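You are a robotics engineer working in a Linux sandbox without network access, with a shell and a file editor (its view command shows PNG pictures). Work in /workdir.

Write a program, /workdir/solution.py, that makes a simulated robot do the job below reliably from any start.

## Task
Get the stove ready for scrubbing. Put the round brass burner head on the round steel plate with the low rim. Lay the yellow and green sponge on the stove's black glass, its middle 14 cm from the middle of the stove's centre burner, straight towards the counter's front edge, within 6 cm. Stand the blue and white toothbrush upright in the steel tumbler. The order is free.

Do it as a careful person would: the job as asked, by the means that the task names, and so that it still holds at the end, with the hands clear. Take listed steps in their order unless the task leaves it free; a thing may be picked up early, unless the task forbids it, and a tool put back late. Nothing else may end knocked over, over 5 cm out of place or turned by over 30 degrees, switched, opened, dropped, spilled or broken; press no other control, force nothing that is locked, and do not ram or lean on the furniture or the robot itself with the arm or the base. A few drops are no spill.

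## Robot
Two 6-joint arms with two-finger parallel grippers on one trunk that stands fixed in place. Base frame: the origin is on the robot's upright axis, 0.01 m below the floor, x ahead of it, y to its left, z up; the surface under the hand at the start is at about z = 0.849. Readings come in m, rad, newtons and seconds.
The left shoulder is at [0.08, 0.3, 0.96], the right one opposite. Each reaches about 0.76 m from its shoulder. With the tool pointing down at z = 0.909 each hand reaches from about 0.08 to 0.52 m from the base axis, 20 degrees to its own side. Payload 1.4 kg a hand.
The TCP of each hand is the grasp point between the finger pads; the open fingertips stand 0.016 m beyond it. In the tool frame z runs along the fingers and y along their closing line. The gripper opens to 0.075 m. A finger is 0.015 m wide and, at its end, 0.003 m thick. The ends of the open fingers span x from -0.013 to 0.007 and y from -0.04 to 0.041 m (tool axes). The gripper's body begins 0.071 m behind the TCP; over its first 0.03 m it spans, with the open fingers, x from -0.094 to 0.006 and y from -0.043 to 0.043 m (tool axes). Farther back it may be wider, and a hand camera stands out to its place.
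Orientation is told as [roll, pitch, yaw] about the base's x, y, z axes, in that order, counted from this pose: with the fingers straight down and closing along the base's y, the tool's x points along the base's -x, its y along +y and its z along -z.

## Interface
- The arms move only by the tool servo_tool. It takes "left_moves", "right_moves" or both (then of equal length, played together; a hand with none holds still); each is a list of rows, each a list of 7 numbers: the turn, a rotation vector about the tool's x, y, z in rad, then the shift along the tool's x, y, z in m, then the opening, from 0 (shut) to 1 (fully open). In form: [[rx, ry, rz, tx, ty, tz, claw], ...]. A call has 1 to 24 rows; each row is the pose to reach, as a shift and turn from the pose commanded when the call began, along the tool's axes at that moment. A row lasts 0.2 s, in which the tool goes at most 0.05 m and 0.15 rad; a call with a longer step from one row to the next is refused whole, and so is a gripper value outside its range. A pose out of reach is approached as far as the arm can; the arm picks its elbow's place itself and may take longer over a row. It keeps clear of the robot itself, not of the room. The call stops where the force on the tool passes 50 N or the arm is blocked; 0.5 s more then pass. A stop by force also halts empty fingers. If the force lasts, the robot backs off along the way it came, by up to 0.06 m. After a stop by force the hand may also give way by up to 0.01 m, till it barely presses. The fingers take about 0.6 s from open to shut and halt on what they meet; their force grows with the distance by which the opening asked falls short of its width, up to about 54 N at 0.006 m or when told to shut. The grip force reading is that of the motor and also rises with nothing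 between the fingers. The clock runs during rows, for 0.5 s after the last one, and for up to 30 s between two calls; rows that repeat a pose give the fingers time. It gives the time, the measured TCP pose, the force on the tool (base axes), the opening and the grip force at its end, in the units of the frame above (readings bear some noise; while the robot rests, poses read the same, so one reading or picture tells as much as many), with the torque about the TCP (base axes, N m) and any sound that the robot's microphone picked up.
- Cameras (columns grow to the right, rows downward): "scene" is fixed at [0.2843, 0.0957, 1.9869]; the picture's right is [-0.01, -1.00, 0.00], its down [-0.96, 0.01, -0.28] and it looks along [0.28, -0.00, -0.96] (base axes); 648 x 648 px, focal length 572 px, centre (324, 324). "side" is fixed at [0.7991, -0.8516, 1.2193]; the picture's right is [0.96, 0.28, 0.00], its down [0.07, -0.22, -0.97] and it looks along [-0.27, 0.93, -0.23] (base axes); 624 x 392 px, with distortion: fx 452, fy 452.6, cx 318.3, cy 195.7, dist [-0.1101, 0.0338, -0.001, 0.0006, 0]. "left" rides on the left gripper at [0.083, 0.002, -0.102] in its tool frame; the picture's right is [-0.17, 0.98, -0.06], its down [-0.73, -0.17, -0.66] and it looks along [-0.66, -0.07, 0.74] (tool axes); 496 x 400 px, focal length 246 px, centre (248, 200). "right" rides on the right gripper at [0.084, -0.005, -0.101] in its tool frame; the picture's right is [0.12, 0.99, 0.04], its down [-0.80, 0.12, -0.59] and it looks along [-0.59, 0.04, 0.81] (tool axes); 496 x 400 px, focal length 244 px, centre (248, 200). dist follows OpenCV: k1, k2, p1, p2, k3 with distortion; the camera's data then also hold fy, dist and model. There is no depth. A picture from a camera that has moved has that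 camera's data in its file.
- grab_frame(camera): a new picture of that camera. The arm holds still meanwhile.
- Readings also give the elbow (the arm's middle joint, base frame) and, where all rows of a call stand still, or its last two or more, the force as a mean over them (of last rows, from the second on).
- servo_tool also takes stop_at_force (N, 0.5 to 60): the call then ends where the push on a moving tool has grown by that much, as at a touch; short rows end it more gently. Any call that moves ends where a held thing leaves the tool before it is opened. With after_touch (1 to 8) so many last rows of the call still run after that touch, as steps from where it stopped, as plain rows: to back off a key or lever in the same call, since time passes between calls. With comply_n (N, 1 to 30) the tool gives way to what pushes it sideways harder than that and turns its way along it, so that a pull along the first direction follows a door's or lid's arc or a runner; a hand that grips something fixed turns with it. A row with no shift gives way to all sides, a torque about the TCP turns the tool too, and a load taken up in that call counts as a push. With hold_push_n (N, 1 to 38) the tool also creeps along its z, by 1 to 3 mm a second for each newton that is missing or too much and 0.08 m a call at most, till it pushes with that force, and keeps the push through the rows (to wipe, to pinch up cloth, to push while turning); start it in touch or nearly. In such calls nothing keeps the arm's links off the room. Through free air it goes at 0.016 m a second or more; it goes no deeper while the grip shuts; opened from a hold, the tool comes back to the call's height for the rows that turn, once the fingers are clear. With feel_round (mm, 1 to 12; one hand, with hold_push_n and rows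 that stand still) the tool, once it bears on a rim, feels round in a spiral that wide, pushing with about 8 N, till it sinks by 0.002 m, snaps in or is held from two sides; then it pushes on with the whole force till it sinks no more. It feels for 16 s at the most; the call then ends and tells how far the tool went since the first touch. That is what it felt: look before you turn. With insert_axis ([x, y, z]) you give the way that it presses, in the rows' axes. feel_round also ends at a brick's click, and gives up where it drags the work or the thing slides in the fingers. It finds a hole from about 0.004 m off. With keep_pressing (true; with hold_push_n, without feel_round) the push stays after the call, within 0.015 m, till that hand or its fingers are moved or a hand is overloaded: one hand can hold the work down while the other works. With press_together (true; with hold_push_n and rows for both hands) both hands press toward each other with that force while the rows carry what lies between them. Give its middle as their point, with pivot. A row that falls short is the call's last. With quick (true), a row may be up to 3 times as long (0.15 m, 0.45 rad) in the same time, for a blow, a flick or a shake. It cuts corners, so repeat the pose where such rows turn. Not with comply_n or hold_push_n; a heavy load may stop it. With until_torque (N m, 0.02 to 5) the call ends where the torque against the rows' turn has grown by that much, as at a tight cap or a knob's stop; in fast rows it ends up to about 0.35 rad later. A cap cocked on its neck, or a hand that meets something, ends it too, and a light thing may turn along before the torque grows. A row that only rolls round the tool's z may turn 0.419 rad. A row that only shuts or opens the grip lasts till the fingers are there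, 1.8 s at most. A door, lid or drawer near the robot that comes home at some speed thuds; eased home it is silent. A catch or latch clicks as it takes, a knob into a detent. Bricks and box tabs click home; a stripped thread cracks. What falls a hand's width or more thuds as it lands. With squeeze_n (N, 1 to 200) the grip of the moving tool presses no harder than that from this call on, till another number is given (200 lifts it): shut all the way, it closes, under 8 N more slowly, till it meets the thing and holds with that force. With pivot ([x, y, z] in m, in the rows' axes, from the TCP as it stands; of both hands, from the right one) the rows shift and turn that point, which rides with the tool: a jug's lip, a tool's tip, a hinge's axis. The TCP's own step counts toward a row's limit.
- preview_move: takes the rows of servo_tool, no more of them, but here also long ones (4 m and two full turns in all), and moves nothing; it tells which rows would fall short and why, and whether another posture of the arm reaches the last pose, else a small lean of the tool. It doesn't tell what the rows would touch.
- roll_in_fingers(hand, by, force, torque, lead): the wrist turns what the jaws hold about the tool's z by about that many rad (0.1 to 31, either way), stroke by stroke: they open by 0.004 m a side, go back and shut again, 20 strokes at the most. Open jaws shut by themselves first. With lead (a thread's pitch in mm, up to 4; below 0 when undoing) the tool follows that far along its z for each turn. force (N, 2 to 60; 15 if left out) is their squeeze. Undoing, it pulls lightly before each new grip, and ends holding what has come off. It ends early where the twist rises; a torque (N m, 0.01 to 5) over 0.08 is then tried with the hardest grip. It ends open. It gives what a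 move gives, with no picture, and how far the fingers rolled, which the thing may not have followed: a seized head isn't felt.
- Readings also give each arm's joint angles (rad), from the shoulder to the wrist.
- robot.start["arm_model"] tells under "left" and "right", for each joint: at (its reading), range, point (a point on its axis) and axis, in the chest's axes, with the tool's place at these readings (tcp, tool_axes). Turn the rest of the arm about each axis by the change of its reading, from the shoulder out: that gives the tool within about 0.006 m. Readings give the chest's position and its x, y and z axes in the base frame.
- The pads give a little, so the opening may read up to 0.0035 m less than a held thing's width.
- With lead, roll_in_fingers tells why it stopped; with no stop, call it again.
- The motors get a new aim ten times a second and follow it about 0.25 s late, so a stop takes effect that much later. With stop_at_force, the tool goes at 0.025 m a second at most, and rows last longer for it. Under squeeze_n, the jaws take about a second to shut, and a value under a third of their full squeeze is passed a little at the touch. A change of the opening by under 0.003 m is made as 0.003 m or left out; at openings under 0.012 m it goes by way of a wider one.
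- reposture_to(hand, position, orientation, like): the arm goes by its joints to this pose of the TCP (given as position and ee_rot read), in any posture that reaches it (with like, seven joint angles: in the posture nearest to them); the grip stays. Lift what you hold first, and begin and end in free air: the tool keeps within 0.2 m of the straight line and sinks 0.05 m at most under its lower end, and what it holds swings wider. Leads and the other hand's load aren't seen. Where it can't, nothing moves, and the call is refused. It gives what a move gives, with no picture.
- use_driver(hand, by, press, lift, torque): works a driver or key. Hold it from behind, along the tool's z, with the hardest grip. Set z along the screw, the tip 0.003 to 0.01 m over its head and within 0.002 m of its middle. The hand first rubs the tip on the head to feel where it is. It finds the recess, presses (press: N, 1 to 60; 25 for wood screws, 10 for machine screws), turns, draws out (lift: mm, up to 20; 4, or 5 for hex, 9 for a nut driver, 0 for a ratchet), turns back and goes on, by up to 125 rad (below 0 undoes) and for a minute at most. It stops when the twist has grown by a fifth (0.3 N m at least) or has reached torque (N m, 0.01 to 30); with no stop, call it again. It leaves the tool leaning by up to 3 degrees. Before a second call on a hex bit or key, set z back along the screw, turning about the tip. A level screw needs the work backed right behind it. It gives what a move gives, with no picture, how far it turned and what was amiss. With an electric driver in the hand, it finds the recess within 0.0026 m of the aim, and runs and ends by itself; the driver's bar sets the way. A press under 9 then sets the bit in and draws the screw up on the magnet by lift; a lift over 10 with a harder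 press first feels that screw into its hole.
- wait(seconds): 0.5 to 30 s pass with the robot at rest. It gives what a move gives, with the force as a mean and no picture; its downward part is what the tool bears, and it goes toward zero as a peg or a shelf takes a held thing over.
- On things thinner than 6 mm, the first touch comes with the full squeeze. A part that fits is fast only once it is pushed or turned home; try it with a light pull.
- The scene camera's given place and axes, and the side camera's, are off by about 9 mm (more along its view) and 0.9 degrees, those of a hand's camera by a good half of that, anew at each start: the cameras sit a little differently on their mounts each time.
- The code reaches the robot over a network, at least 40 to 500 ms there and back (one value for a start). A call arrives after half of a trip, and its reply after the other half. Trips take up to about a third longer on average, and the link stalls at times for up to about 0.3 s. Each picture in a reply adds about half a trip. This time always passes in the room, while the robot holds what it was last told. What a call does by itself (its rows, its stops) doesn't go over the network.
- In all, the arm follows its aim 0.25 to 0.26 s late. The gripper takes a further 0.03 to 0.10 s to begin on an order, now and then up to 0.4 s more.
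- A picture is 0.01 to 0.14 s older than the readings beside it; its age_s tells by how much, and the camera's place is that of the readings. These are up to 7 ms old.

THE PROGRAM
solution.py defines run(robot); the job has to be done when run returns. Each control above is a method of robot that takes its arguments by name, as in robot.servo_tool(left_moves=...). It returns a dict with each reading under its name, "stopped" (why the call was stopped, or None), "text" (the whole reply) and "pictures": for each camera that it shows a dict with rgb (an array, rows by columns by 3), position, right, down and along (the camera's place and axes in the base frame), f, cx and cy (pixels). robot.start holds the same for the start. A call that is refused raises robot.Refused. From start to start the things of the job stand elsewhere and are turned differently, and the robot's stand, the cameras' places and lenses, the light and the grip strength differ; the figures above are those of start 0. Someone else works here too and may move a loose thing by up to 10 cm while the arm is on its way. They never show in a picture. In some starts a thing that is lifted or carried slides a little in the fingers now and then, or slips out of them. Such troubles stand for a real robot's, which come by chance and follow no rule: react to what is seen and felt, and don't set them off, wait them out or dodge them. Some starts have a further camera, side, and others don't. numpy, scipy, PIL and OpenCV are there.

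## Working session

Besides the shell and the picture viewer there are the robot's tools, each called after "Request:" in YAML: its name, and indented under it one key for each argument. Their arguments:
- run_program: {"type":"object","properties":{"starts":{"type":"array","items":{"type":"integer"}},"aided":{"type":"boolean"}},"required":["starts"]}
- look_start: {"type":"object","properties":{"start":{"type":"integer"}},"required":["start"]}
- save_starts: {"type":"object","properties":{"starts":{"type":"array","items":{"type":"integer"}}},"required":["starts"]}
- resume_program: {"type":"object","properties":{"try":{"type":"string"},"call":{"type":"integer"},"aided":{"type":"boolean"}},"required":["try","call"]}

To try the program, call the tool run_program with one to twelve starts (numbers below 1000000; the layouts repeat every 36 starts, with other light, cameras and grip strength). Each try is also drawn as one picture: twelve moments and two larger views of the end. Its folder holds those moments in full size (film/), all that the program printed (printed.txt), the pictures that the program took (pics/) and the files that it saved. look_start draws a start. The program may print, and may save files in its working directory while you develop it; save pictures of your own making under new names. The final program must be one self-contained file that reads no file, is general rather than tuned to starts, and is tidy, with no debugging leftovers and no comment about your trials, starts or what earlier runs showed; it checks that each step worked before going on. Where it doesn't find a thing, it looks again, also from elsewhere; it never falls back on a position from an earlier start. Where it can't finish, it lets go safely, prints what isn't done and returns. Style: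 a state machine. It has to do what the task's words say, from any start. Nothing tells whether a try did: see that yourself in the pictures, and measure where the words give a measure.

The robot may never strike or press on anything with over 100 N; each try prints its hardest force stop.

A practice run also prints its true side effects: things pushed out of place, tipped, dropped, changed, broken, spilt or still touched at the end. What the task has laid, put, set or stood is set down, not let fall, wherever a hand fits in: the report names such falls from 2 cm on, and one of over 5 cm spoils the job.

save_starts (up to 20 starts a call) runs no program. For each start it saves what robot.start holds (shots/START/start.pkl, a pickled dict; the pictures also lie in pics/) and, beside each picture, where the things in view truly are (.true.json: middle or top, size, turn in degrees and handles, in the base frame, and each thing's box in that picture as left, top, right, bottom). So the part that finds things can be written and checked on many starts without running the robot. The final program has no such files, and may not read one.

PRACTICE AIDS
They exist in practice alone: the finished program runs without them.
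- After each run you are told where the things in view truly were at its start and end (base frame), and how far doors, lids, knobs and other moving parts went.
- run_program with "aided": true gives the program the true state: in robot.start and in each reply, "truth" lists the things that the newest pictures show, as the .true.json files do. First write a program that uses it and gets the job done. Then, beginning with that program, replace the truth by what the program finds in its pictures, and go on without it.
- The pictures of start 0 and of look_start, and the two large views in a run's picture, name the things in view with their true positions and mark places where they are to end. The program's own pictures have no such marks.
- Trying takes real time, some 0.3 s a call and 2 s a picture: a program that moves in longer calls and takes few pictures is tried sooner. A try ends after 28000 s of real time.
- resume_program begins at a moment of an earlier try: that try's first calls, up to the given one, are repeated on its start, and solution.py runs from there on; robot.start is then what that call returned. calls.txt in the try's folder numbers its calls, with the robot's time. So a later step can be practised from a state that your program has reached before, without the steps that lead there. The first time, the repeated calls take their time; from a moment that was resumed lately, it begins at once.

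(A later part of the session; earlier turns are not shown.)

```bash
cd /workdir/dev; wc -l src/*.py; cat src/00_head.py src/10_geometry.py src/20_pictures.py
```

```text
   36 src/00_head.py
  161 src/10_geometry.py
  288 src/20_pictures.py
  171 src/30_arm.py
  267 src/40_things.py
  213 src/50_kitchen.py
  401 src/60_job.py
 1537 total
"""Gets the stove ready for scrubbing: burner head onto the plate, sponge onto the glass, toothbrush into the tumbler.

The scene camera gives the rough layout and checks the results. Each arm calibrates itself before its first use, from
its fingertips and the speckle of the counter, and then aims with its hand camera. Grips and paths are chosen with a
model of the arm and the kitchen. The class Job, at the end, is the state machine.
"""

import itertools
from collections import Counter, namedtuple

import cv2
import numpy as np
from scipy.optimize import least_squares
from scipy.sparse.csgraph import dijkstra
from scipy.spatial.transform import Rotation

# Nominal sizes in m. Heights of things count from the surface that they stand on.
COUNTER_HEIGHT = 0.84
GLASS, TRAY_RIM, TRAY_RADIUS = 0.1, 0.103, 0.09
BURNER_SPAN, BURNER_SETBACK = 0.485, 0.1145
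STOVE_FRONT, STOVE_BACK, STOVE_SIDE, KNOB_FRONT = -0.24, 0.17, 0.36, -0.277
HEAD_PROFILE = [(0.026, 0.0), (0.0345, 0.008), (0.0345, 0.013), (0.021, 0.024)]
SPONGE_LENGTH, SPONGE_WIDTH, SPONGE_HEIGHT = 0.09, 0.06, 0.032
BRUSH_LENGTH, BRUSH_AXIS, BLUE_MIDDLE = 0.19, 0.005, -0.037
BLUE_PROFILE = [(-0.071, 0.0078), (-0.045, 0.008), (-0.025, 0.0073), (-0.003, 0.0057)]
SPONGE_DISTANCE = 0.14
HUES = {"brass": (22, 66), "green": (72, 165), "yellow": (40, 72), "blue": (200, 255)}

FULL_OPENING = 0.075
FINGERTIPS = np.array([[0.006, -0.039, 0.016], [0.006, 0.039, 0.016]])
UP = np.array([0.0, 0.0, 1.0])
TOOL_DOWN = np.diag([-1.0, 1.0, -1.0, 1.0])


class Setback(Exception):
    """A step did not work."""


# Geometry. A pose is a 4 x 4 matrix; most functions also take arrays of their arguments.

def unit(vector):
    return vector / np.linalg.norm(vector)


def wrap(angle):
    return (angle + np.pi) % (2 * np.pi) - np.pi


def level(heading):
    return np.array([np.cos(heading), np.sin(heading), 0.0])


def heading_of(vector):
    return np.arctan2(vector[..., 1], vector[..., 0])


def apart(a, b):
    """The distance between two points as seen from above."""
    return np.linalg.norm((a - b)[..., :2], axis=-1)


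def turn(axis, angle):
    angle = np.asarray(angle, float)
    pose = np.tile(np.eye(4), angle.shape + (1, 1))
    i, j = (axis + 1) % 3, (axis + 2) % 3
    pose[..., i, i] = pose[..., j, j] = np.cos(angle)
    pose[..., j, i], pose[..., i, j] = np.sin(angle), -np.sin(angle)
    return pose


def shift(vector):
    vector = np.asarray(vector, float)
    pose = np.tile(np.eye(4), vector.shape[:-1] + (1, 1))
    pose[..., :3, 3] = vector
    return pose


def motion(rotation_vector, vector):
    pose = shift(vector)
    pose[:3, :3] = cv2.Rodrigues(np.array(rotation_vector, float))[0]
    return pose


def origin(pose):
    return pose[..., :3, 3]


def rotation_of(pose):
    return Rotation.from_matrix(pose[..., :3, :3]).as_rotvec()


def inverse(pose):
    return np.linalg.inv(pose)


def carry(pose, points):
    return points @ np.swapaxes(pose[..., :3, :3], -1, -2) + origin(pose)[..., None, :]


def local(pose, points):
    """Points in the axes of one pose."""
    return (points - origin(pose)) @ pose[:3, :3]


def standing(position, heading=0.0):
    return shift(position) @ turn(2, heading)


def pointing(heading, tilt):
    """The tool with its fingers tilted from straight down towards the heading, closing level."""
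    return turn(2, heading) @ turn(1, -np.asarray(tilt)) @ TOOL_DOWN


def grid(*values):
    """All combinations of the values, as one flat array for each argument."""
    return [axis.ravel() for axis in np.meshgrid(*values, indexing="ij")]


def circle(radius, height=0.0, count=48):
    return np.array([level(angle) * radius + UP * height for angle in np.arange(count) * 2 * np.pi / count])


def box_distance(points, low, high):
    outside = np.maximum(np.subtract(low, points), points - high)
    return np.linalg.norm(np.maximum(outside, 0), axis=-1) + np.minimum(outside.max(-1), 0)


def post_distance(points, foot, radius, height):
    side, top = apart(points, foot) - radius, points[..., 2] - foot[2] - height
    return np.hypot(np.maximum(side, 0), np.maximum(top, 0)) + np.minimum(np.maximum(side, top), 0)


def rod_distance(points, a, b):
    a, along = a[..., None, :], (b - a)[..., None, :]
    share = np.clip(((points - a) * along).sum(-1) / (along * along).sum(-1), 0, 1)
    return np.linalg.norm(points - a - along * share[..., None], axis=-1)


def robust_fit(misfits, spreads):
    """The parameters, expected within their spreads of zero, that make the misfits (in standard errors) small."""
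    spreads = np.asarray(spreads, float)

    def residuals(scaled, knee):
        raw = misfits(scaled * spreads)
        return np.concatenate([raw / (1 + (raw / knee) ** 2) ** 0.35, scaled])

    scaled = np.zeros(len(spreads))
    for knee in (30.0, 1.5):
        scaled = least_squares(residuals, scaled, args=(knee,), max_nfev=40).x
    return scaled * spreads


class Kinematics:
    """One arm. A posture holds heading, shoulder, elbow, wrist pitch, wrist yaw and roll."""

    SHOULDER, UPPER, FORE, CRANK, WRIST = 0.02, 0.264, 0.2522, 0.2402, 0.074
    TCP = np.array([0.044, 0.0, 0.1663])
    LOW = np.array([-2.58, -1.53, 0.24, -1.535, -1.535, -2.059])
    HIGH = np.array([2.58, 2.05, 3.05, 1.535, 1.535, 2.059])

    def __init__(self, start, hand):
        points = start["arm_model"][hand]["point"]
        self.base = np.array([*points[0][:2], points[1][2]]) + start["chest position"]

    def chain(self, posture):
        """The places of shoulder, elbow and wrist, and the poses of the wrist's hub and of the tool."""
        heading, shoulder_angle, elbow_angle, wrist_angle, yaw, roll = np.moveaxis(posture, -1, 0)
        plane = turn(2, heading)

        def link(length, angle):
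            return length * (plane[..., :3, 0] * np.sin(angle)[..., None] + UP * np.cos(angle)[..., None])

        pitch = shoulder_angle + elbow_angle + wrist_angle
        shoulder = self.base + self.SHOULDER * plane[..., :3, 0]
        elbow = shoulder + link(self.UPPER, shoulder_angle)
        wrist = elbow + link(self.FORE, shoulder_angle + elbow_angle - self.CRANK)
        hub = shift(wrist + link(self.WRIST, pitch)) @ plane @ turn(1, pitch)
        return shoulder, elbow, wrist, hub, hub @ turn(0, yaw) @ turn(2, roll) @ shift(self.TCP)

    def pose(self, posture):
        return self.chain(posture)[-1]

    def posture(self, pose):
        """The posture for a pose of the tool. Out of reach, its elbow is at the lower limit."""
        hub = origin(pose @ shift(-self.TCP)) - self.base
        heading = heading_of(hub)
        axes = turn(2, -heading) @ pose
        pitch = wrap(np.arctan2(axes[..., 0, 2], axes[..., 2, 2]) - 2.2) + 2.2
        yaw = -np.arcsin(np.clip(axes[..., 1, 2], -1, 1))
        roll = np.arctan2(axes[..., 1, 0], axes[..., 1, 1])
        out = np.hypot(hub[..., 0], hub[..., 1]) - self.SHOULDER - self.WRIST * np.sin(pitch)
        high = hub[..., 2] - self.WRIST * np.cos(pitch)
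        cosine = (out ** 2 + high ** 2 - self.UPPER ** 2 - self.FORE ** 2) / (2 * self.UPPER * self.FORE)
        bend = np.arccos(np.clip(cosine, -1, 1))
        shoulder = np.arctan2(out, high) - np.arctan2(self.FORE * np.sin(bend), self.UPPER + self.FORE * np.cos(bend))
        elbow = bend + self.CRANK
        return np.stack([heading, shoulder, elbow, pitch - shoulder - elbow, yaw, roll], -1)


# Pictures

def camera_pose(shot):
    axes = np.array([shot["right"], shot["down"], shot["along"]]).T
    return motion(Rotation.from_matrix(axes).as_rotvec(), shot["position"])


class Picture:
    """A colour-balanced picture, the pose of its camera, and which of its pixels the robot's hand hides."""

    def __init__(self, shot, pose):
        rgb = np.asarray(shot["rgb"], np.float32)
        usable = rgb[(rgb.max(2) < 245) & (rgb.min(2) > 35) & (rgb.min(2) > 0.62 * rgb.max(2))]
        cast = np.median(usable / usable.mean(1, keepdims=True), 0) if len(usable) else np.ones(3)
        white = np.clip((rgb.min(2, keepdims=True) - 200) / 40, 0, 1)
        self.rgb = np.minimum(rgb / cast * (1 - white) + rgb.mean(2, keepdims=True) * white, 255).astype(np.float32)
        self.grey = self.rgb.mean(2)
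        self.hidden = np.zeros(self.grey.shape, np.uint8)
        self.pose, self.focal = pose, shot["f"]
        self.centre = np.array([shot["cx"], shot["cy"]]) - 0.5

    def project(self, points, pose=None):
        seen = local(self.pose if pose is None else pose, np.asarray(points))
        return np.clip(seen[..., :2] / np.maximum(seen[..., 2:], 1e-3) * self.focal + self.centre, -1e4, 1e4)

    def rays(self, pixels):
        """The directions of pixels in the camera's axes."""
        flat = (np.asarray(pixels, float) - self.centre) / self.focal
        return np.concatenate([flat, np.ones(flat.shape[:-1] + (1,))], -1)

    def on_plane(self, pixels, height, pose=None):
        pose = self.pose if pose is None else pose
        rays = self.rays(pixels) @ pose[:3, :3].T
        return origin(pose) + rays * (height - pose[2, 3]) / np.minimum(rays[..., 2:], -1e-3)

    def hide(self, points, pose=None):
        """Marks the pixels that a convex body with these corners covers."""
        cv2.fillConvexPoly(self.hidden, cv2.convexHull(self.project(points, pose).astype(np.int32)), 1)

    def shows(self, pixels, border=0):
        """Whether these pixels lie in the picture and are not hidden."""
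        last = np.array(self.grey.shape[::-1]) - 1
        hidden = cv2.dilate(self.hidden, np.ones((2 * border + 1, 2 * border + 1)))
        column, row = np.moveaxis(np.clip(np.round(pixels), 0, last).astype(int), -1, 0)
        return ((pixels >= border) & (pixels <= last - border)).all(-1) & (hidden[row, column] == 0)

    def sample(self, points):
        """The colours at a two-dimensional array of points, and where they are in view."""
        pixels = self.project(points).astype(np.float32)
        return cv2.remap(self.rgb, pixels, None, cv2.INTER_LINEAR, borderMode=cv2.BORDER_REPLICATE), self.shows(pixels)


class TopView:
    """A picture redrawn on a level plane; columns run along the base's x, rows along its y."""

    def __init__(self, picture, height, middle=None, reach=0.85, cell=0.002):
        middle = picture.on_plane(picture.centre, height) if middle is None else middle
        steps = np.arange(-round(reach / cell), round(reach / cell) + 1) * cell
        x, y = np.meshgrid(middle[0] + steps, middle[1] + steps)
        self.cell, self.points = cell, np.stack([x, y, np.full_like(x, height)], -1)
        self.rgb, self.valid = picture.sample(self.points)
        self.grey = self.rgb.mean(2)

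    def place(self, column, row):
        return self.points[0, 0] + np.array([column, row, 0.0]) * self.cell


def colour_mask(rgb, colour, saturation=0.22, brightness=45):
    hsv = cv2.cvtColor(cv2.GaussianBlur(rgb, (0, 0), 0.8), cv2.COLOR_RGB2HSV)
    low, high = HUES[colour]
    return (hsv[..., 0] > low) & (hsv[..., 0] < high) & (hsv[..., 1] > saturation) & (hsv[..., 2] > brightness)


def vivid_mask(rgb, colour, share):
    """Where a matt thing has this colour, sheen included, and at least this share of the strongest tint near by."""
    hsv = cv2.cvtColor(cv2.GaussianBlur(rgb, (0, 0), 0.8), cv2.COLOR_RGB2HSV)
    tint = hsv[..., 1] * hsv[..., 2] * colour_mask(rgb, colour, 0.06, 20)
    strongest = cv2.dilate(cv2.erode(tint, np.ones((5, 5))), np.ones((151, 151)))
    return (tint > np.maximum(share * strongest, 14)) & (strongest > 22)


def patches(mask, least):
    """The connected parts of a mask that hold at least so many pixels, largest first."""
    mask = cv2.morphologyEx(mask.astype(np.uint8), cv2.MORPH_OPEN, np.ones((3, 3)))
    mask = cv2.morphologyEx(mask, cv2.MORPH_CLOSE, np.ones((3, 3)))
    count, labels, stats, _ = cv2.connectedComponentsWithStats(mask)
    return [labels == k for k in sorted(range(1, count), key=lambda k: -stats[k, 4]) if stats[k, 4] >= least]


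def outline(patch):
    return max(cv2.findContours(patch.astype(np.uint8), cv2.RETR_EXTERNAL, cv2.CHAIN_APPROX_NONE)[0], key=len)[:, 0]


def slopes(grey, blur=1.0):
    """The direction in which the picture brightens, of a length near 1 on every clear edge."""
    dy, dx = np.gradient(np.log(cv2.GaussianBlur(grey, (0, 0), blur) + 15))
    size = np.hypot(dx, dy) + 0.03 / blur
    return dx / size, dy / size


def bright_discs(view, radius, allowed=True):
    """(score, middle) of bright discs of about this radius, best first; a whole, sharp outline scores near 1."""
    dx, dy = (slope * view.valid for slope in slopes(view.grey))
    radii = radius / view.cell * np.linspace(0.93, 1.07, 9)
    responses = []
    for size in radii:
        y, x = np.mgrid[-int(size) - 3:int(size) + 4, -int(size) - 3:int(size) + 4]
        distance = np.hypot(x, y) + 1e-9
        ring = np.exp(-0.5 * ((distance - size) / 0.6) ** 2)
        ring /= ring.sum() * distance
        responses.append(-cv2.filter2D(dx, -1, ring * x) - cv2.filter2D(dy, -1, ring * y))
    response = np.max(responses, 0) * allowed
    spokes = circle(1.0, count=90)[:, :2]
    found = []
    for row, column in zip(*np.nonzero((response >= cv2.dilate(response, np.ones((15, 15)))) & (response > 0.15))):
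        size = radii[np.argmax([each[row, column] for each in responses])]
        ring = ([column, row] + spokes * (size + np.array([-0.7, 0.0, 0.7]))[:, None, None]).astype(np.float32)
        slope = np.stack([cv2.remap(each, ring, None, cv2.INTER_LINEAR) for each in (dx, dy)], -1)
        strength = np.linalg.norm(slope, axis=-1) + 1e-6
        inward = np.clip(-(slope * spokes).sum(-1) / strength, 0, 1)
        in_view = cv2.remap(np.float32(view.valid), ring, None, cv2.INTER_NEAREST).mean()
        found.append(((strength * inward ** 12).max(0).mean() / max(in_view, 0.55), view.place(column, row)))
    return sorted(found, key=lambda disc: -disc[0])


def find_stove(picture, counter):
    """The pose of the centre burner's foot, its x towards the stove's back, from the three drip trays."""
    trays = bright_discs(TopView(picture, counter + TRAY_RIM), TRAY_RADIUS)[:15]
    best, found = 0.6, None
    for (score_a, a), (score_b, b) in itertools.combinations(trays, 2):
        misfit = abs(apart(a, b) / BURNER_SPAN - 1)
        if misfit < 0.07:
            back = unit(np.cross(a - b, UP))
            back *= np.sign(back @ (a + b))
            centre = (a + b) / 2 + back * BURNER_SETBACK
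            score_c, seen = next((tray for tray in trays if apart(tray[1], centre) < 0.02), (0.0, centre))
            score = score_a + score_b + score_c - 2 * misfit
            if score > best:
                best, found = score, standing((seen if score_c > 0.5 else centre) - UP * TRAY_RIM, heading_of(back))
    return found


def find_counter_edge(picture, stove):
    """A pose on the counter's front edge, its x inward: the first long line before the stove with light beyond it."""
    view = TopView(picture, stove[2, 3])
    dx, dy = slopes(view.grey, 1.5)
    strong = view.valid & (np.hypot(dx, dy) > 0.6)
    offsets, dx, dy = (view.points - origin(stove))[strong], dx[strong], dy[strong]
    headings = heading_of(stove[:3, 0]) + np.radians(np.arange(-25, 25, 0.5))
    distances = np.arange(0.4, 0.8, view.cell)
    votes = []
    for inward in map(level, headings):
        square = -(dx * inward[0] + dy * inward[1]) > 0.97 * np.hypot(dx, dy)
        votes.append(np.convolve(np.histogram(-offsets[square] @ inward, distances)[0], np.ones(3), "same"))
    votes = np.array(votes)
    if votes.max() < 100:
        return None
    lines = np.argwhere((votes >= cv2.dilate(votes, np.ones((17, 17)))) & (votes > 0.45 * votes.max()))
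    row, column = min(lines, key=lambda line: line[1])
    return standing(origin(stove) - level(headings[row]) * distances[column], headings[row])


def find_patch(view, mask, size, allowed, shiny_disc=False):
    """(misfit, pose along its length) of the patch of the mask that comes nearest to this length and width."""
    found = [(np.inf, None)]
    for patch in patches(mask & view.valid, 0.3 * np.prod(size) / view.cell ** 2):
        middle, sides, angle = cv2.minAreaRect(outline(patch))
        if not allowed(view.place(*middle)):
            continue
        misfit = np.abs(np.log((np.sort(sides)[::-1] * view.cell + 0.01) / (np.array(size) + 0.013))).sum()
        around = cv2.dilate(patch.astype(np.uint8), np.ones((15, 15))) > patch
        if shiny_disc:
            shine = np.percentile(view.rgb[patch].max(1), 90)
            misfit += max(0.0, min(2.0 * np.median(view.grey[around]), 160) / shine - 1) * 2
            misfit += max(0.0, patch.sum() / np.prod(np.add(sides, 1)) - 0.86) * 4
        found.append((misfit, standing(view.place(*middle), np.radians(angle + 90 * (sides[1] > sides[0])))))
    return min(found, key=lambda each: each[0])


def bristle_evidence(picture, brush):
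    """Above 0 if the brush's white neck goes on along the pose's x, below 0 if it goes on at the other end."""
    scores = []
    for sense in (1, -1):
        x, y = np.meshgrid(BLUE_MIDDLE + sense * np.linspace(0.068, 0.115, 16), np.linspace(-0.018, 0.018, 13))
        rgb, valid = picture.sample(carry(brush, np.stack([x, y, np.full_like(x, BRUSH_AXIS)], -1)))
        whiteness = np.log(cv2.blur(rgb.min(2), (3, 1)) + 15)
        middle, sides = whiteness[4:9].max(0), np.maximum(whiteness[:2].mean(0), whiteness[-2:].mean(0))
        seen = valid[4:9].all(0)
        score = np.clip(middle - sides - 0.3, -0.3, 0.4) + np.clip(middle - np.log(150), -0.6, 0.3)
        scores.append(np.median(score[seen]) if seen.sum() > 3 else 0.0)
    return scores[0] - scores[1]


def fit_outline(picture, mask, model, placed, spreads, upper_only=False):
    """Fits a convex model, put in place by placed(parameters), to the patch of the mask that suits it best.

    Returns its pose and the misfit in pixels, or None and infinity.
    """
    spokes = circle(1.0, count=32)[:, :2]
    guess = carry(placed(np.zeros(len(spreads))), model)
    expected = cv2.contourArea(cv2.convexHull(picture.project(guess).astype(np.float32)))
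    if upper_only:
        spokes = spokes[spokes @ unit(np.diff(picture.project([guess.mean(0), guess.mean(0) + UP * 0.01]), axis=0)[0]) > -0.2]
    found = [(np.inf, None, np.inf)]
    for patch in patches(mask & (picture.hidden == 0), 0.15 * expected)[:3]:
        edge = outline(patch).astype(float)
        extents = edge @ spokes.T
        usable = ~((extents > extents.max(0) - 1.0) & ~picture.shows(edge, 3)[:, None]).any(0)
        if usable.sum() < 0.35 * len(spokes):
            continue

        def misfits(parameters):
            drawn = picture.project(carry(placed(parameters), model)) @ spokes[usable].T
            return drawn.max(0) - extents.max(0)[usable]

        parameters = robust_fit(misfits, spreads)
        misfit = np.abs(misfits(parameters)).mean()
        found.append((misfit + 0.5 * np.linalg.norm(parameters / spreads), placed(parameters), misfit))
    return min(found, key=lambda each: each[0])[1:]


def find_fingertips(picture, expected):
    """The pixels of both dark fingertips before a light background, or None."""
    tips = []
    along = unit(np.array([[0, 1], [-1, 0]]) @ (expected[1] - expected[0]))
    for left, top in np.round(expected).astype(int) - 32:
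        window = cv2.GaussianBlur(picture.grey, (0, 0), 0.7)[max(top, 0):top + 72, max(left, 0):left + 64]
        light, dark = np.median(window[:12]), np.percentile(window, 3)
        fingers = [patch for patch in patches(window < (light + dark) / 2, 60) if patch[-1].any()]
        if light < 1.6 * dark + 10 or not fingers or fingers[0][0].any():
            return None
        pixels = np.argwhere(fingers[0])[:, ::-1] + [max(left, 0), max(top, 0)]
        tips.append(pixels[pixels @ along > (pixels @ along).max() - 2.0].mean(0) + along * 1.5)
    return np.array(tips)


def speckle_matches(pictures, height, bare):
    """(i, j, pixels in i, pixels in j) of the same specks of the counter in pairs of pictures."""
    sift, features, matches = cv2.SIFT_create(contrastThreshold=0.012), [], []
    for picture in pictures:
        pixels = np.stack(np.meshgrid(*map(np.arange, picture.grey.shape[::-1])), -1)
        points = picture.on_plane(pixels, height)
        mask = bare(points) & (apart(points, origin(picture.pose)) < 0.4) & picture.shows(pixels, 5)
        spots, descriptors = sift.detectAndCompute(picture.grey.astype(np.uint8), mask.astype(np.uint8))
        features.append((np.array([spot.pt for spot in spots]) - 0.25, descriptors))
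    for i, j in itertools.combinations(range(len(pictures)), 2):
        if min(len(features[i][0]), len(features[j][0])) < 15:
            continue
        pairs = cv2.BFMatcher().knnMatch(features[i][1], features[j][1], k=2)
        pairs = [first for first, second in pairs if first.distance < 0.78 * second.distance]
        if len(pairs) < 15:
            continue
        a, b = features[i][0][[pair.queryIdx for pair in pairs]], features[j][0][[pair.trainIdx for pair in pairs]]
        good = np.flatnonzero(cv2.findHomography(a, b, cv2.RANSAC, 1.2)[1])
        if len(good) >= 12:
            good = good[np.linspace(0, len(good) - 1, min(len(good), 30)).astype(int)]
            matches.append((i, j, a[good], b[good]))
    return matches


def speckle_ties(scene, pictures, height, bare):
    """(point of the counter, its pixel in the scene picture) for spots that the hand's pictures show too."""
    def texture(view):
        grey = np.log(view.grey + 15)
        return np.clip(cv2.GaussianBlur(grey, (0, 0), 0.9) - cv2.GaussianBlur(grey, (0, 0), 4), -0.15, 0.15)

    ties, half, search = [], 20, 38
    for picture in pictures:
        middle = picture.on_plane(picture.centre * [1, 0.6], height)
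        near, far = (TopView(each, height, middle, 0.3) for each in (picture, scene))
        usable, near_texture, far_texture = near.valid & bare(near.points), texture(near), texture(far)
        reach = half + search
        for row, column in itertools.product(range(reach, len(usable) - reach, half), repeat=2):
            if usable[row - half:row + half + 1, column - half:column + half + 1].mean() > 0.97:
                scores = cv2.matchTemplate(far_texture[row - reach:row + reach + 1, column - reach:column + reach + 1],
                                           near_texture[row - half:row + half + 1, column - half:column + half + 1],
                                           cv2.TM_CCOEFF_NORMED)
                _, score, _, (x, y) = cv2.minMaxLoc(scores)
                if score > 0.35:
                    ties.append((near.place(column, row), far.place(column + x - search, row + y - search)))
    if not ties:
        return []
    offsets = np.array([seen - point for point, seen in ties])
    agree = apart(offsets[:, None], offsets[None]) < 0.01
    chosen = np.flatnonzero(agree[agree.sum(1).argmax()])
    return [(ties[k][0], scene.project(ties[k][1])) for k in chosen] if len(chosen) >= 4 else []
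```

```bash
cd /workdir/dev; cat src/30_arm.py
```

```text
# The arms

class Arm:
    """Moves one arm and keeps its readings. Postures and poses are true ones: readings plus calibrated offsets."""

    # Balls (x, y, z, radius) in the tool's axes; a finger's y counts outward from its pad.
    FINGER = np.array([[0.002, 0.001, 0.011, 0.005], [-0.005, 0.001, 0.011, 0.005], [-0.003, 0.002, -0.008, 0.009],
                       [-0.005, 0.007, -0.03, 0.011], [-0.025, 0.007, -0.028, 0.011], [-0.008, 0.013, -0.055, 0.014],
                       [-0.035, 0.013, -0.055, 0.014], [-0.06, 0.012, -0.057, 0.014], [-0.082, 0.01, -0.068, 0.013]])
    BODY = np.array([[x, y, -0.087, 0.018] for x in (-0.011, -0.044, -0.077) for y in (-0.03, 0.0, 0.03)]
                    + [[-0.044, 0.0, z, 0.033] for z in (-0.125, -0.165)]
                    + [[x, 0.0, -0.109, 0.008] for x in (0.0, 0.016, 0.032, 0.048, 0.064)])
    FINGER_HULL = np.array([[x, y, 0.016] for x in (0.007, -0.01) for y in (0.0, 0.003)]
                           + [[x, y, z] for x, z in ((0.007, -0.06), (0.007, -0.08), (-0.094, -0.07)) for y in (0.0, 0.028)])
    BODY_HULL = np.array(list(itertools.product((0.0, -0.094), (-0.07, 0.07), (-0.069, -0.14))))
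    STIFFNESS = np.array([80.0, 80.0, 80.0, 10.0, 10.0, 10.0])

    def __init__(self, robot, hand):
        self.robot, self.hand = robot, hand
        self.kinematics = Kinematics(robot.start, hand)
        self.offsets = np.zeros(6)
        self.calibrated = False
        self.counter, self.scene_fix = COUNTER_HEIGHT, np.eye(4)
        self.take(robot.start)
        self.command, self.command_known = self.reading, True
        self.claw, self.load = self.opening, 0.0
        self.told_mount = self.mount = inverse(self.pose) @ camera_pose(robot.start["pictures"][hand])

    def take(self, reply):
        rotation = Rotation.from_euler("xyz", reply[self.hand + "_ee_rot"]).as_rotvec()
        self.reading = self.kinematics.posture(motion(rotation, reply[self.hand + "_position"]) @ TOOL_DOWN)
        self.opening = reply[self.hand + "_opening"]
        self.reply = reply

    @property
    def posture(self):
        return self.reading + self.offsets

    @property
    def pose(self):
        return self.kinematics.pose(self.posture)

    def heading_to(self, point):
        return heading_of(point - self.kinematics.base)

    def balls(self, postures, opening):
        """The middles and radii of balls round the hand (fingers first), the wrist and the forearm."""
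        _, elbow, wrist, hub, tool = self.kinematics.chain(postures)
        finger = self.FINGER + [0, opening / 2, 0, 0]
        camera = [*origin(self.mount @ shift([0, 0, -0.012])), 0.018]
        hand = np.vstack([finger, finger * [1, -1, 1, 1], self.BODY, camera])
        links = [origin(hub @ shift([-0.06, 0, 0]))] + [wrist + (elbow - wrist) * share for share in (0, 0.25, 0.5, 1)]
        middles = np.concatenate([carry(tool, hand[:, :3]), np.stack(links, -2)], -2)
        return middles, np.concatenate([hand[:, 3], [0.042] * len(links)])

    def look(self):
        shot = self.robot.grab_frame(camera=self.hand)["pictures"][self.hand]
        self.reading = self.kinematics.posture(camera_pose(shot) @ inverse(self.told_mount))
        picture = Picture(shot, self.pose @ self.mount)
        finger = self.FINGER_HULL + [0, self.opening / 2, 0]
        for part in (finger, finger * [1, -1, 1], self.BODY_HULL):
            picture.hide(part, self.mount)
        return picture

    def hide_in(self, picture):
        """Marks what the arm hides in a picture from above."""
        *joints, hub, _ = self.kinematics.chain(self.posture)
        for a, b in zip(joints, joints[1:] + [origin(hub)]):
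            picture.hide(np.vstack([a + circle(0.06), b + circle(0.06)]))
        for middle, radius in zip(*self.balls(self.posture, self.opening)):
            picture.hide(middle + circle(radius + 0.006))

    def play(self, commands, **options):
        for first in range(0, len(commands), 24):
            part = np.array(commands[first:first + 24])
            steps = inverse(self.kinematics.pose(self.command)) @ self.kinematics.pose(part)
            rows = np.c_[rotation_of(steps), origin(steps), np.full(len(part), np.clip(self.claw / FULL_OPENING, 0, 1))]
            self.take(self.robot.servo_tool(**{self.hand + "_moves": rows.tolist()}, **options))
            self.command = part[-1]
            if self.reply["stopped"] or "out of reach" in self.reply["text"]:
                self.command, self.command_known = self.reading, False
                raise Setback(f"the {self.hand} arm stopped short ({self.reply['stopped'] or 'out of reach'})")

    def restate_command(self):
        """After a stop the commanded pose is unknown; this commands the present one outright."""
        if not self.command_known:
            command = self.reading
            self.take(self.robot.reposture_to(
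                hand=self.hand, position=origin(self.kinematics.pose(command)).tolist(),
                orientation=Rotation.from_matrix((self.kinematics.pose(command) @ TOOL_DOWN)[:3, :3]).as_euler("xyz").tolist(),
                like=self.reply[self.hand + "_joint angles"]))
            self.command, self.command_known = command, True

    def lag(self, posture):
        """By how much friction keeps each joint behind its command."""
        reach = apart(origin(self.kinematics.pose(posture)), self.kinematics.base)
        return np.array([0.004, 0.002 + 0.025 * reach ** 2, 0.007, 0.007, 0.005, 0.005])

    def sag(self, posture):
        """By how much the load in the hand pulls each joint off its command."""
        rises = self.kinematics.pose(posture + 1e-4 * np.eye(6))[:, 2, 3] - self.kinematics.pose(posture)[2, 3]
        return -self.load * rises / 1e-4 / self.STIFFNESS

    def follow(self, waypoints, pace=1.0):
        """Goes through the postures, easing in and out, with the command ahead of each joint by its lag."""
        waypoints = [self.posture, *waypoints]
        fine = np.concatenate([np.linspace(a, b, 40) for a, b in zip(waypoints, waypoints[1:])])
        poses = self.kinematics.pose(fine)
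        steps = inverse(poses[:-1]) @ poses[1:]
        rows = np.maximum(np.linalg.norm(origin(steps), axis=1) / 0.034, np.linalg.norm(rotation_of(steps), axis=1) / 0.115)
        rows = np.concatenate([[0], np.cumsum(np.maximum(rows, np.abs(np.diff(fine, axis=0)).max(1) / 0.2))]) / pace
        count = int(np.ceil(rows[-1])) + 2
        speeds = np.minimum(np.minimum(np.arange(count), np.arange(count)[::-1]) + 1, 3)
        marks = np.cumsum(speeds) / speeds.sum() * rows[-1]
        commands, previous, lead = [], self.posture, self.command - self.reading + self.sag(self.posture)
        for posture in np.array([np.interp(marks, rows, joint) for joint in fine.T]).T:
            change, lag = posture - previous, self.lag(posture)
            held = np.clip(lead, -lag, lag)
            wanted = held + (lag * np.sign(change) - held) * np.minimum(np.abs(change) / 0.008, 1)
            lead = lead + np.clip(wanted - lead, -0.012, 0.012)
            commands.append(posture - self.offsets + lead - self.sag(posture))
            previous = posture
        self.play(commands)

    def jacobian(self):
        """For each joint, the TCP's shift and the tool's turn (as a shift at 0.12 m) per radian, in the tool's axes."""
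        steps = inverse(self.pose) @ self.kinematics.pose(self.posture + 1e-4 * np.eye(6))
        return np.c_[origin(steps), 0.12 * rotation_of(steps)].T / 1e-4

    def settle(self, pose, across=0.002):
        """Nudges the joints through their friction until the tool is at the pose, most exactly across the fingers."""
        for _ in range(10):
            step = inverse(self.pose) @ pose
            miss = np.concatenate([origin(step), 0.12 * rotation_of(step)])
            if abs(miss[1]) < across and np.linalg.norm(miss) < 0.005:
                return
            jacobian = self.jacobian()
            change = np.linalg.solve(jacobian.T @ jacobian + 0.025 ** 2 * np.eye(6), jacobian.T @ miss)
            if np.linalg.norm(miss) < 0.005:
                joint = np.argmax(jacobian[1] ** 2 / (jacobian ** 2).sum(0))
                change = np.eye(6)[joint] * miss[1] / jacobian[1, joint]
            change *= np.abs(change) * np.linalg.norm(jacobian, axis=0) > min(across, 0.0012)
            lead = self.command - self.reading + self.sag(self.posture)
            slack = np.maximum(0.6 * self.lag(self.posture) - lead * np.sign(change), 0)
            command = self.command + np.clip(0.8 * change + np.sign(change) * slack, -0.025, 0.025)
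            self.play([np.clip(command, self.reading - 0.07, self.reading + 0.07)])

    def touch_down(self, pose, early, beyond, firmness=0.0055):
        """Sinks straight down on the pose until the tool stops following; returns how far above the pose that was.

        The touch is expected between early above the pose and beyond below it. Firmness is the way that the command
        goes on after the touch.
        """
        def above(height, drift=0.0):
            return self.kinematics.posture(shift(UP * height + drift) @ pose)

        self.follow([above(self.pose[2, 3] - pose[2, 3] - 0.014)], 0.3)
        height, missed = self.pose[2, 3] - pose[2, 3], 0.0
        while height > -beyond and missed < (firmness if height < early else 0.012):
            step = np.clip(height - early, 0.004, 0.004 if missed else 0.01)
            drift = np.clip(0.5 * (origin(pose) - origin(self.pose)) * [1, 1, 0], -0.002, 0.002) * (missed == 0)
            self.play([self.command + above(height - step, drift) - above(height)])
            sunk, height = height - (self.pose[2, 3] - pose[2, 3]), self.pose[2, 3] - pose[2, 3]
            missed = 0.0 if sunk > 0.6 * step else missed + step - sunk
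        return height

    def set_claw(self, opening, squeeze=200, rows=1):
        self.claw = opening
        self.play([self.command] * rows, squeeze_n=squeeze)
```

```bash
cd /workdir/dev; cat src/40_things.py
```

```text
# The things to move. A thing's pose is that of the middle of its underside; a grip is a pose of the tool in its axes.

class Vessel:
    """A round steel vessel on the counter. Its place is the middle of its foot."""

    def __init__(self, kitchen, radius, rim, floor, least_score):
        self.kitchen, self.radius, self.rim, self.floor, self.least_score = kitchen, radius, rim, floor, least_score
        self.place = self.place_from_above = None
        self.sighted = False

    def spot(self, picture, near=None, cell=0.002):
        """Its place in this picture, anywhere on the counter or near a point, or None."""
        view = TopView(picture, self.kitchen.counter + self.rim, near, 0.85 if near is None else self.radius + 0.14, cell)
        allowed = self.kitchen.beside_stove(view.points) & (near is None or apart(view.points, near) < 0.125)
        for score, middle in bright_discs(view, self.radius, allowed):
            stained = colour_mask(view.rgb, "brass", 0.3)[apart(view.points, middle) < self.radius].mean() > 0.5
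            if score > self.least_score and not stained:
                return middle - UP * self.rim
        return None

    def find(self, picture):
        self.place = self.place_from_above = self.spot(picture)
        self.sighted = False

    def sight(self, picture):
        """Refines the place from a picture taken close by; tells whether the vessel is in it."""
        place = self.spot(picture, self.place, 0.0012)
        self.sighted = place is not None
        self.place = place if self.sighted else self.place
        return self.sighted

    def follow(self, scene):
        """Tells whether the scene picture shows that the vessel has been moved, and takes its new place."""
        place = None if self.place is None else self.spot(scene, self.place_from_above)
        moved = place is not None and apart(place, self.place_from_above) > 0.008
        if moved:
            self.place, self.place_from_above, self.sighted = place, place, False
        return moved

    def holds(self, point, margin=0.0):
        return self.place is not None and apart(point, self.place) < self.radius - margin


class Thing:
    relayable = True
    upper_only = shiny_disc = False
    vessel = None
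    across, tips_above, weight = 0.002, 0.0, 0.0
    rise = lift = 0.04

    def __init__(self, kitchen):
        self.kitchen, self.pose, self.last_place = kitchen, None, None

    def mask(self, rgb):
        return colour_mask(rgb, self.colour)

    def rough_masks(self, view):
        """(doubt, mask) for the ways in which the thing can look from afar."""
        return [(0.0, colour_mask(view.rgb, self.colour))]

    def spot(self, picture):
        """Seeks the thing in the whole picture, on the counter and on the stove; returns its pose or None."""
        kitchen, found = self.kitchen, []
        for floor, allowed in ((0.0, kitchen.beside_stove), (GLASS, kitchen.on_stove)):
            view = TopView(picture, kitchen.counter + floor + self.patch_height)
            for doubt, mask in self.rough_masks(view):
                misfit, pose = find_patch(view, mask, self.patch_size, allowed, self.shiny_disc)
                found.append((misfit + doubt, pose))
        misfit, pose = min(found, key=lambda each: each[0])
        return kitchen.resting(pose) if misfit < 0.5 else None

    def find(self, picture):
        self.pose = self.spot(picture)

    def seen(self):
        return self.pose is not None

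    def aim(self, picture):
        """Refines the pose from a picture taken close by; tells whether the thing is in it."""
        for swing in self.swings:
            def placed(p):
                return shift(p[:3]) @ self.pose @ turn(2, swing + p[3]) @ np.diag([1 + p[4]] * 3 + [1])

            pose, misfit = fit_outline(picture, self.mask(picture.rgb), self.model, placed, [0.06, 0.06, 0.004, 0.6, 0.02], self.upper_only)
            if misfit < 2.5:
                self.pose = standing(origin(pose), heading_of(pose[:3, 0]))
                return True
        return False

    def held_grip(self, picture, tool, grip):
        """The grip as the picture shows it: the thing may have slid or swung between the pads."""
        def placed(p):
            return tool @ shift(p[:3]) @ turn(1, p[3]) @ inverse(grip) @ np.diag([1 + p[4]] * 3 + [1])

        pose, misfit = fit_outline(picture, self.mask(picture.rgb), self.model, placed, [0.006, 0.002, 0.004, 0.15, 0.02], self.upper_only)
        return inverse(motion(rotation_of(pose), origin(pose))) @ tool if misfit < 3.5 else grip

    def facing(self, arm):
        return self.pose

    def grip(self, x, heading, tilt, skew=0.0, lean=0.0):
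        """The tool with its pads on either side of the point x of the thing's long axis.

        The open fingers may stand skewed or leaned sideways: the thing turns square to them as they shut.
        """
        turned = turn(2, heading + skew) @ turn(0, lean) @ pointing(0.0, tilt)
        across, closing, along = (turned[..., :3, k] for k in range(3))
        sunk = np.maximum(-0.006 * across[..., 2], 0.009 * across[..., 2])
        tips = sunk + np.maximum(self.tips_above, np.abs(closing[..., 2]) * (self.claw / 2 + 0.002))
        depth = np.clip((self.grip_height - tips) / -along[..., 2], 0.003, 0.012)
        place = np.stack(np.broadcast_arrays(x, 0.0, tips), -1) + along * [1, 1, 0] * depth[..., None]
        return shift(place) @ turned @ shift([0, 0, -FINGERTIPS[0, 2]])

    def laid(self, grip, spots, headings, pitches):
        """Poses of the tool that bring the thing down on the spots, with the tool turned to the headings and pitched."""
        turned = turn(2, headings) @ turn(1, -pitches) @ turn(2, np.pi / 2 - heading_of(grip[:3, 1]))
        corners = carry(turned, self.hull)
        offset = corners.mean(-2) * [1, 1, 0] + UP * corners[..., 2].min(-1)[:, None]
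        return shift(spots - offset) @ turned @ grip


class BurnerHead(Thing):
    name, place = "burner head", "on the plate"
    colour, patch_size, patch_height = "brass", (0.069, 0.069), 0.012
    model = hull = np.vstack([circle(*ring) for ring in HEAD_PROFILE])
    balls = np.c_[circle(0.023, 0.012, 8), np.full(8, 0.012)]
    claw, squeeze, widths = FULL_OPENING, 45, (0.058, 0.073)
    relayable, upper_only, shiny_disc, swings, across = False, True, True, [0.0], 0.0008
    rise, grip_height, weight = 0.03, 0.0105, 1.3

    def __init__(self, kitchen):
        super().__init__(kitchen)
        self.vessel = kitchen.plate

    def rough_masks(self, view):
        return [(doubt, colour_mask(view.rgb, "brass", saturation))
                for doubt, saturation in ((0.0, 0.22), (0.1, 0.32), (0.15, 0.13), (0.25, 0.06))]

    def facing(self, arm):
        return standing(origin(self.pose), arm.heading_to(origin(self.pose)))

    def holds(self):
        x, heading, tilt = grid([0.0], [0.0], np.radians(np.arange(0, 84, 3)))
        return (x, heading, tilt), (tilt - 0.35) ** 2

    def slants(self):
        skew, lean = grid([0.0, -0.3, 0.3, -0.7, 0.7, -1.4, 1.4], [0.0])
        return (skew, lean), 2 * np.abs(skew)

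    def targets(self, arm, grip):
        plate = self.vessel.place
        offsets = np.vstack([np.zeros(3), circle(0.02, count=8), circle(0.04, count=8)])
        index, heading, pitch = grid(np.arange(len(offsets)), np.arange(-1.2, 1.3, 0.3), np.radians(np.arange(-32, 25, 4)))
        poses = self.laid(grip, plate + offsets[index] + UP * self.vessel.floor, arm.heading_to(plate) + heading, pitch)
        return poses, (pitch / 0.4) ** 2 + 0.5 * heading ** 2 + (np.linalg.norm(offsets[index], axis=1) / 0.04) ** 2

    def done(self):
        return self.seen() and self.vessel.holds(origin(self.pose), 0.048)


class Sponge(Thing):
    name, place = "sponge", "on the glass before the centre burner"
    colour, patch_size, patch_height = "green", (SPONGE_LENGTH, SPONGE_WIDTH), SPONGE_HEIGHT
    model = np.vstack([circle(radius, z, 12) + [x, y, 0] for x in (-0.039, 0.039) for y in (-0.024, 0.024)
                       for radius, z in ((0.003, 0.0), (0.006, 0.003), (0.006, SPONGE_HEIGHT - 0.002), (0.004, SPONGE_HEIGHT))])
    hull = np.array(list(itertools.product((-0.045, 0.045), (-0.03, 0.03), (0.0, SPONGE_HEIGHT))))
    balls = np.array([[x, y, 0.016, 0.017] for x in (-0.03, 0.0, 0.03) for y in (-0.015, 0.015)])
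    claw, squeeze, widths = FULL_OPENING, 6, (0.015, 0.068)
    swings = [0.0, 1.0, -1.0]
    tips_above, grip_height = 0.008, 0.02

    def mask(self, rgb):
        return vivid_mask(rgb, "green", 0.35) | vivid_mask(rgb, "yellow", 0.6)

    def rough_masks(self, view):
        head = self.kitchen.head
        free = apart(view.points, origin(head.pose)) > 0.045 if head.seen() else True
        return [(0.0, colour_mask(view.rgb, "green")), (0.1, vivid_mask(view.rgb, "green", 0.5)),
                (0.25, colour_mask(view.rgb, "yellow", 0.3, 110) & free)]

    def holds(self):
        back, heading, tilt = grid([0.004, 0.014, 0.024], [0.0, np.pi], np.radians([0, 12, 22, 30, 36, 41, 45, 48, 54, 60]))
        return (-back * np.cos(heading), heading, tilt), 0.6 * (back / 0.024) ** 2

    def slants(self):
        skew, lean = grid([0.0, -0.12, 0.12, -0.24, 0.24], [0.0, -0.1, 0.1, -0.2, 0.2, -0.28, 0.28])
        return (skew, lean), 40 * skew ** 2 + 40 * lean ** 2

    def targets(self, arm, grip):
        goal = self.kitchen.sponge_goal()
        short, heading, pitch = grid([0.02, 0.026, 0.032, 0.038], np.arange(-0.6, 0.7, 0.2), np.radians(np.arange(0, 29, 2)))
        poses = self.laid(grip, goal - np.outer(short, level(arm.heading_to(goal))), arm.heading_to(goal) + heading, pitch)
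        return poses, 1.5 * (pitch / 0.4) ** 2 + heading ** 2 + ((short - 0.018) / 0.014) ** 2

    def done(self):
        return self.seen() and apart(origin(self.pose), self.kitchen.sponge_goal()) < 0.052


class Toothbrush(Thing):
    name, place = "toothbrush", "upright in the tumbler"
    colour, patch_size, patch_height = "blue", (0.068, 0.015), BRUSH_AXIS
    model = np.vstack([circle(radius, x, 16)[:, ::-1] * [1, 1, 0.7] + UP * BRUSH_AXIS for x, radius in BLUE_PROFILE])
    balls = np.array([[x, 0.0, 0.008, 0.008] for x in np.linspace(-0.088, 0.088, 11)])
    claw, squeeze, widths = 0.03, 40, (0.0025, 0.02)
    swings = [0.0, 1.0, -1.0]
    rise, lift, grip_height = 0.03, 0.12, BRUSH_AXIS

    def __init__(self, kitchen):
        super().__init__(kitchen)
        self.vessel, self.evidence, self.upright = kitchen.tumbler, 0.0, False

    def mask(self, rgb):
        return vivid_mask(rgb, "blue", 0.3)

    def find(self, picture):
        """The brush lies somewhere, or else it stands upright if its blue handle shows in the tumbler's mouth."""
        tumbler, inside = self.vessel, 0.0
        if tumbler.place is not None:
            view = TopView(picture, self.kitchen.counter + tumbler.rim, tumbler.place, tumbler.radius, 0.001)
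            inside = (colour_mask(view.rgb, "blue") & view.valid & tumbler.holds(view.points, 0.003)).sum()
            picture.hide(tumbler.place + circle(tumbler.radius + 0.004, tumbler.rim))
        self.pose, self.evidence = self.spot(picture), 0.0
        self.upright = self.pose is None and inside > 40
        if self.pose is not None:
            self.pose = self.pose @ shift([-BLUE_MIDDLE, 0, 0])
            self.orient(picture, 0.5)

    def seen(self):
        return self.upright or self.pose is not None

    def handle_shows(self, picture, pose):
        """Whether the blue handle of the brush in this pose is in plain view."""
        x, y = np.meshgrid(np.linspace(-0.065, -0.02, 16), np.linspace(-0.015, 0.015, 11))
        rgb, valid = picture.sample(carry(pose, np.stack([x, y, np.full_like(x, BRUSH_AXIS)], -1)))
        return (colour_mask(rgb, "blue", 0.3) & valid).any(0).mean() > 0.4

    def orient(self, picture, weight):
        self.evidence += weight * bristle_evidence(picture, self.pose)
        if self.evidence >= 0:
            return False
        self.evidence *= -1
        self.pose = self.pose @ standing([2 * BLUE_MIDDLE, 0, 0], np.pi)
        return True

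    def aim(self, picture):
        return super().aim(picture) and (not self.orient(picture, 1.0) or super().aim(picture))

    def holds(self):
        x, heading, tilt = grid([0.015, -0.015, 0.035], [0.0, np.pi], np.radians([-16, -8, 0, 10, 20, 30, 40]))
        return (x, heading, tilt), 2 * tilt ** 2 + 30 * np.abs(x - 0.015)

    def slants(self):
        skew, lean = grid([0.0, -0.2, 0.2, -0.45, 0.45, -0.7, 0.7], [0.0, -0.14, 0.14, -0.28, 0.28, -0.42, 0.42])
        return (skew, lean), 10 * skew ** 2 + 30 * lean ** 2

    def targets(self, arm, grip):
        tumbler = self.vessel
        heading, lean = grid(np.arange(-1.5, 1.6, 0.25), np.radians([6, 12]))
        foot = standing(tumbler.place + UP * tumbler.floor, arm.heading_to(tumbler.place) + heading)
        foot = foot @ shift(np.outer(0.02 - tumbler.rim * np.tan(lean), [1, 0, 0]))
        poses = foot @ turn(1, lean - np.pi / 2) @ shift([BRUSH_LENGTH / 2, 0, -BRUSH_AXIS]) @ grip
        return poses, heading ** 2 + (lean / 0.2) ** 2

    def done(self):
        return self.upright
```

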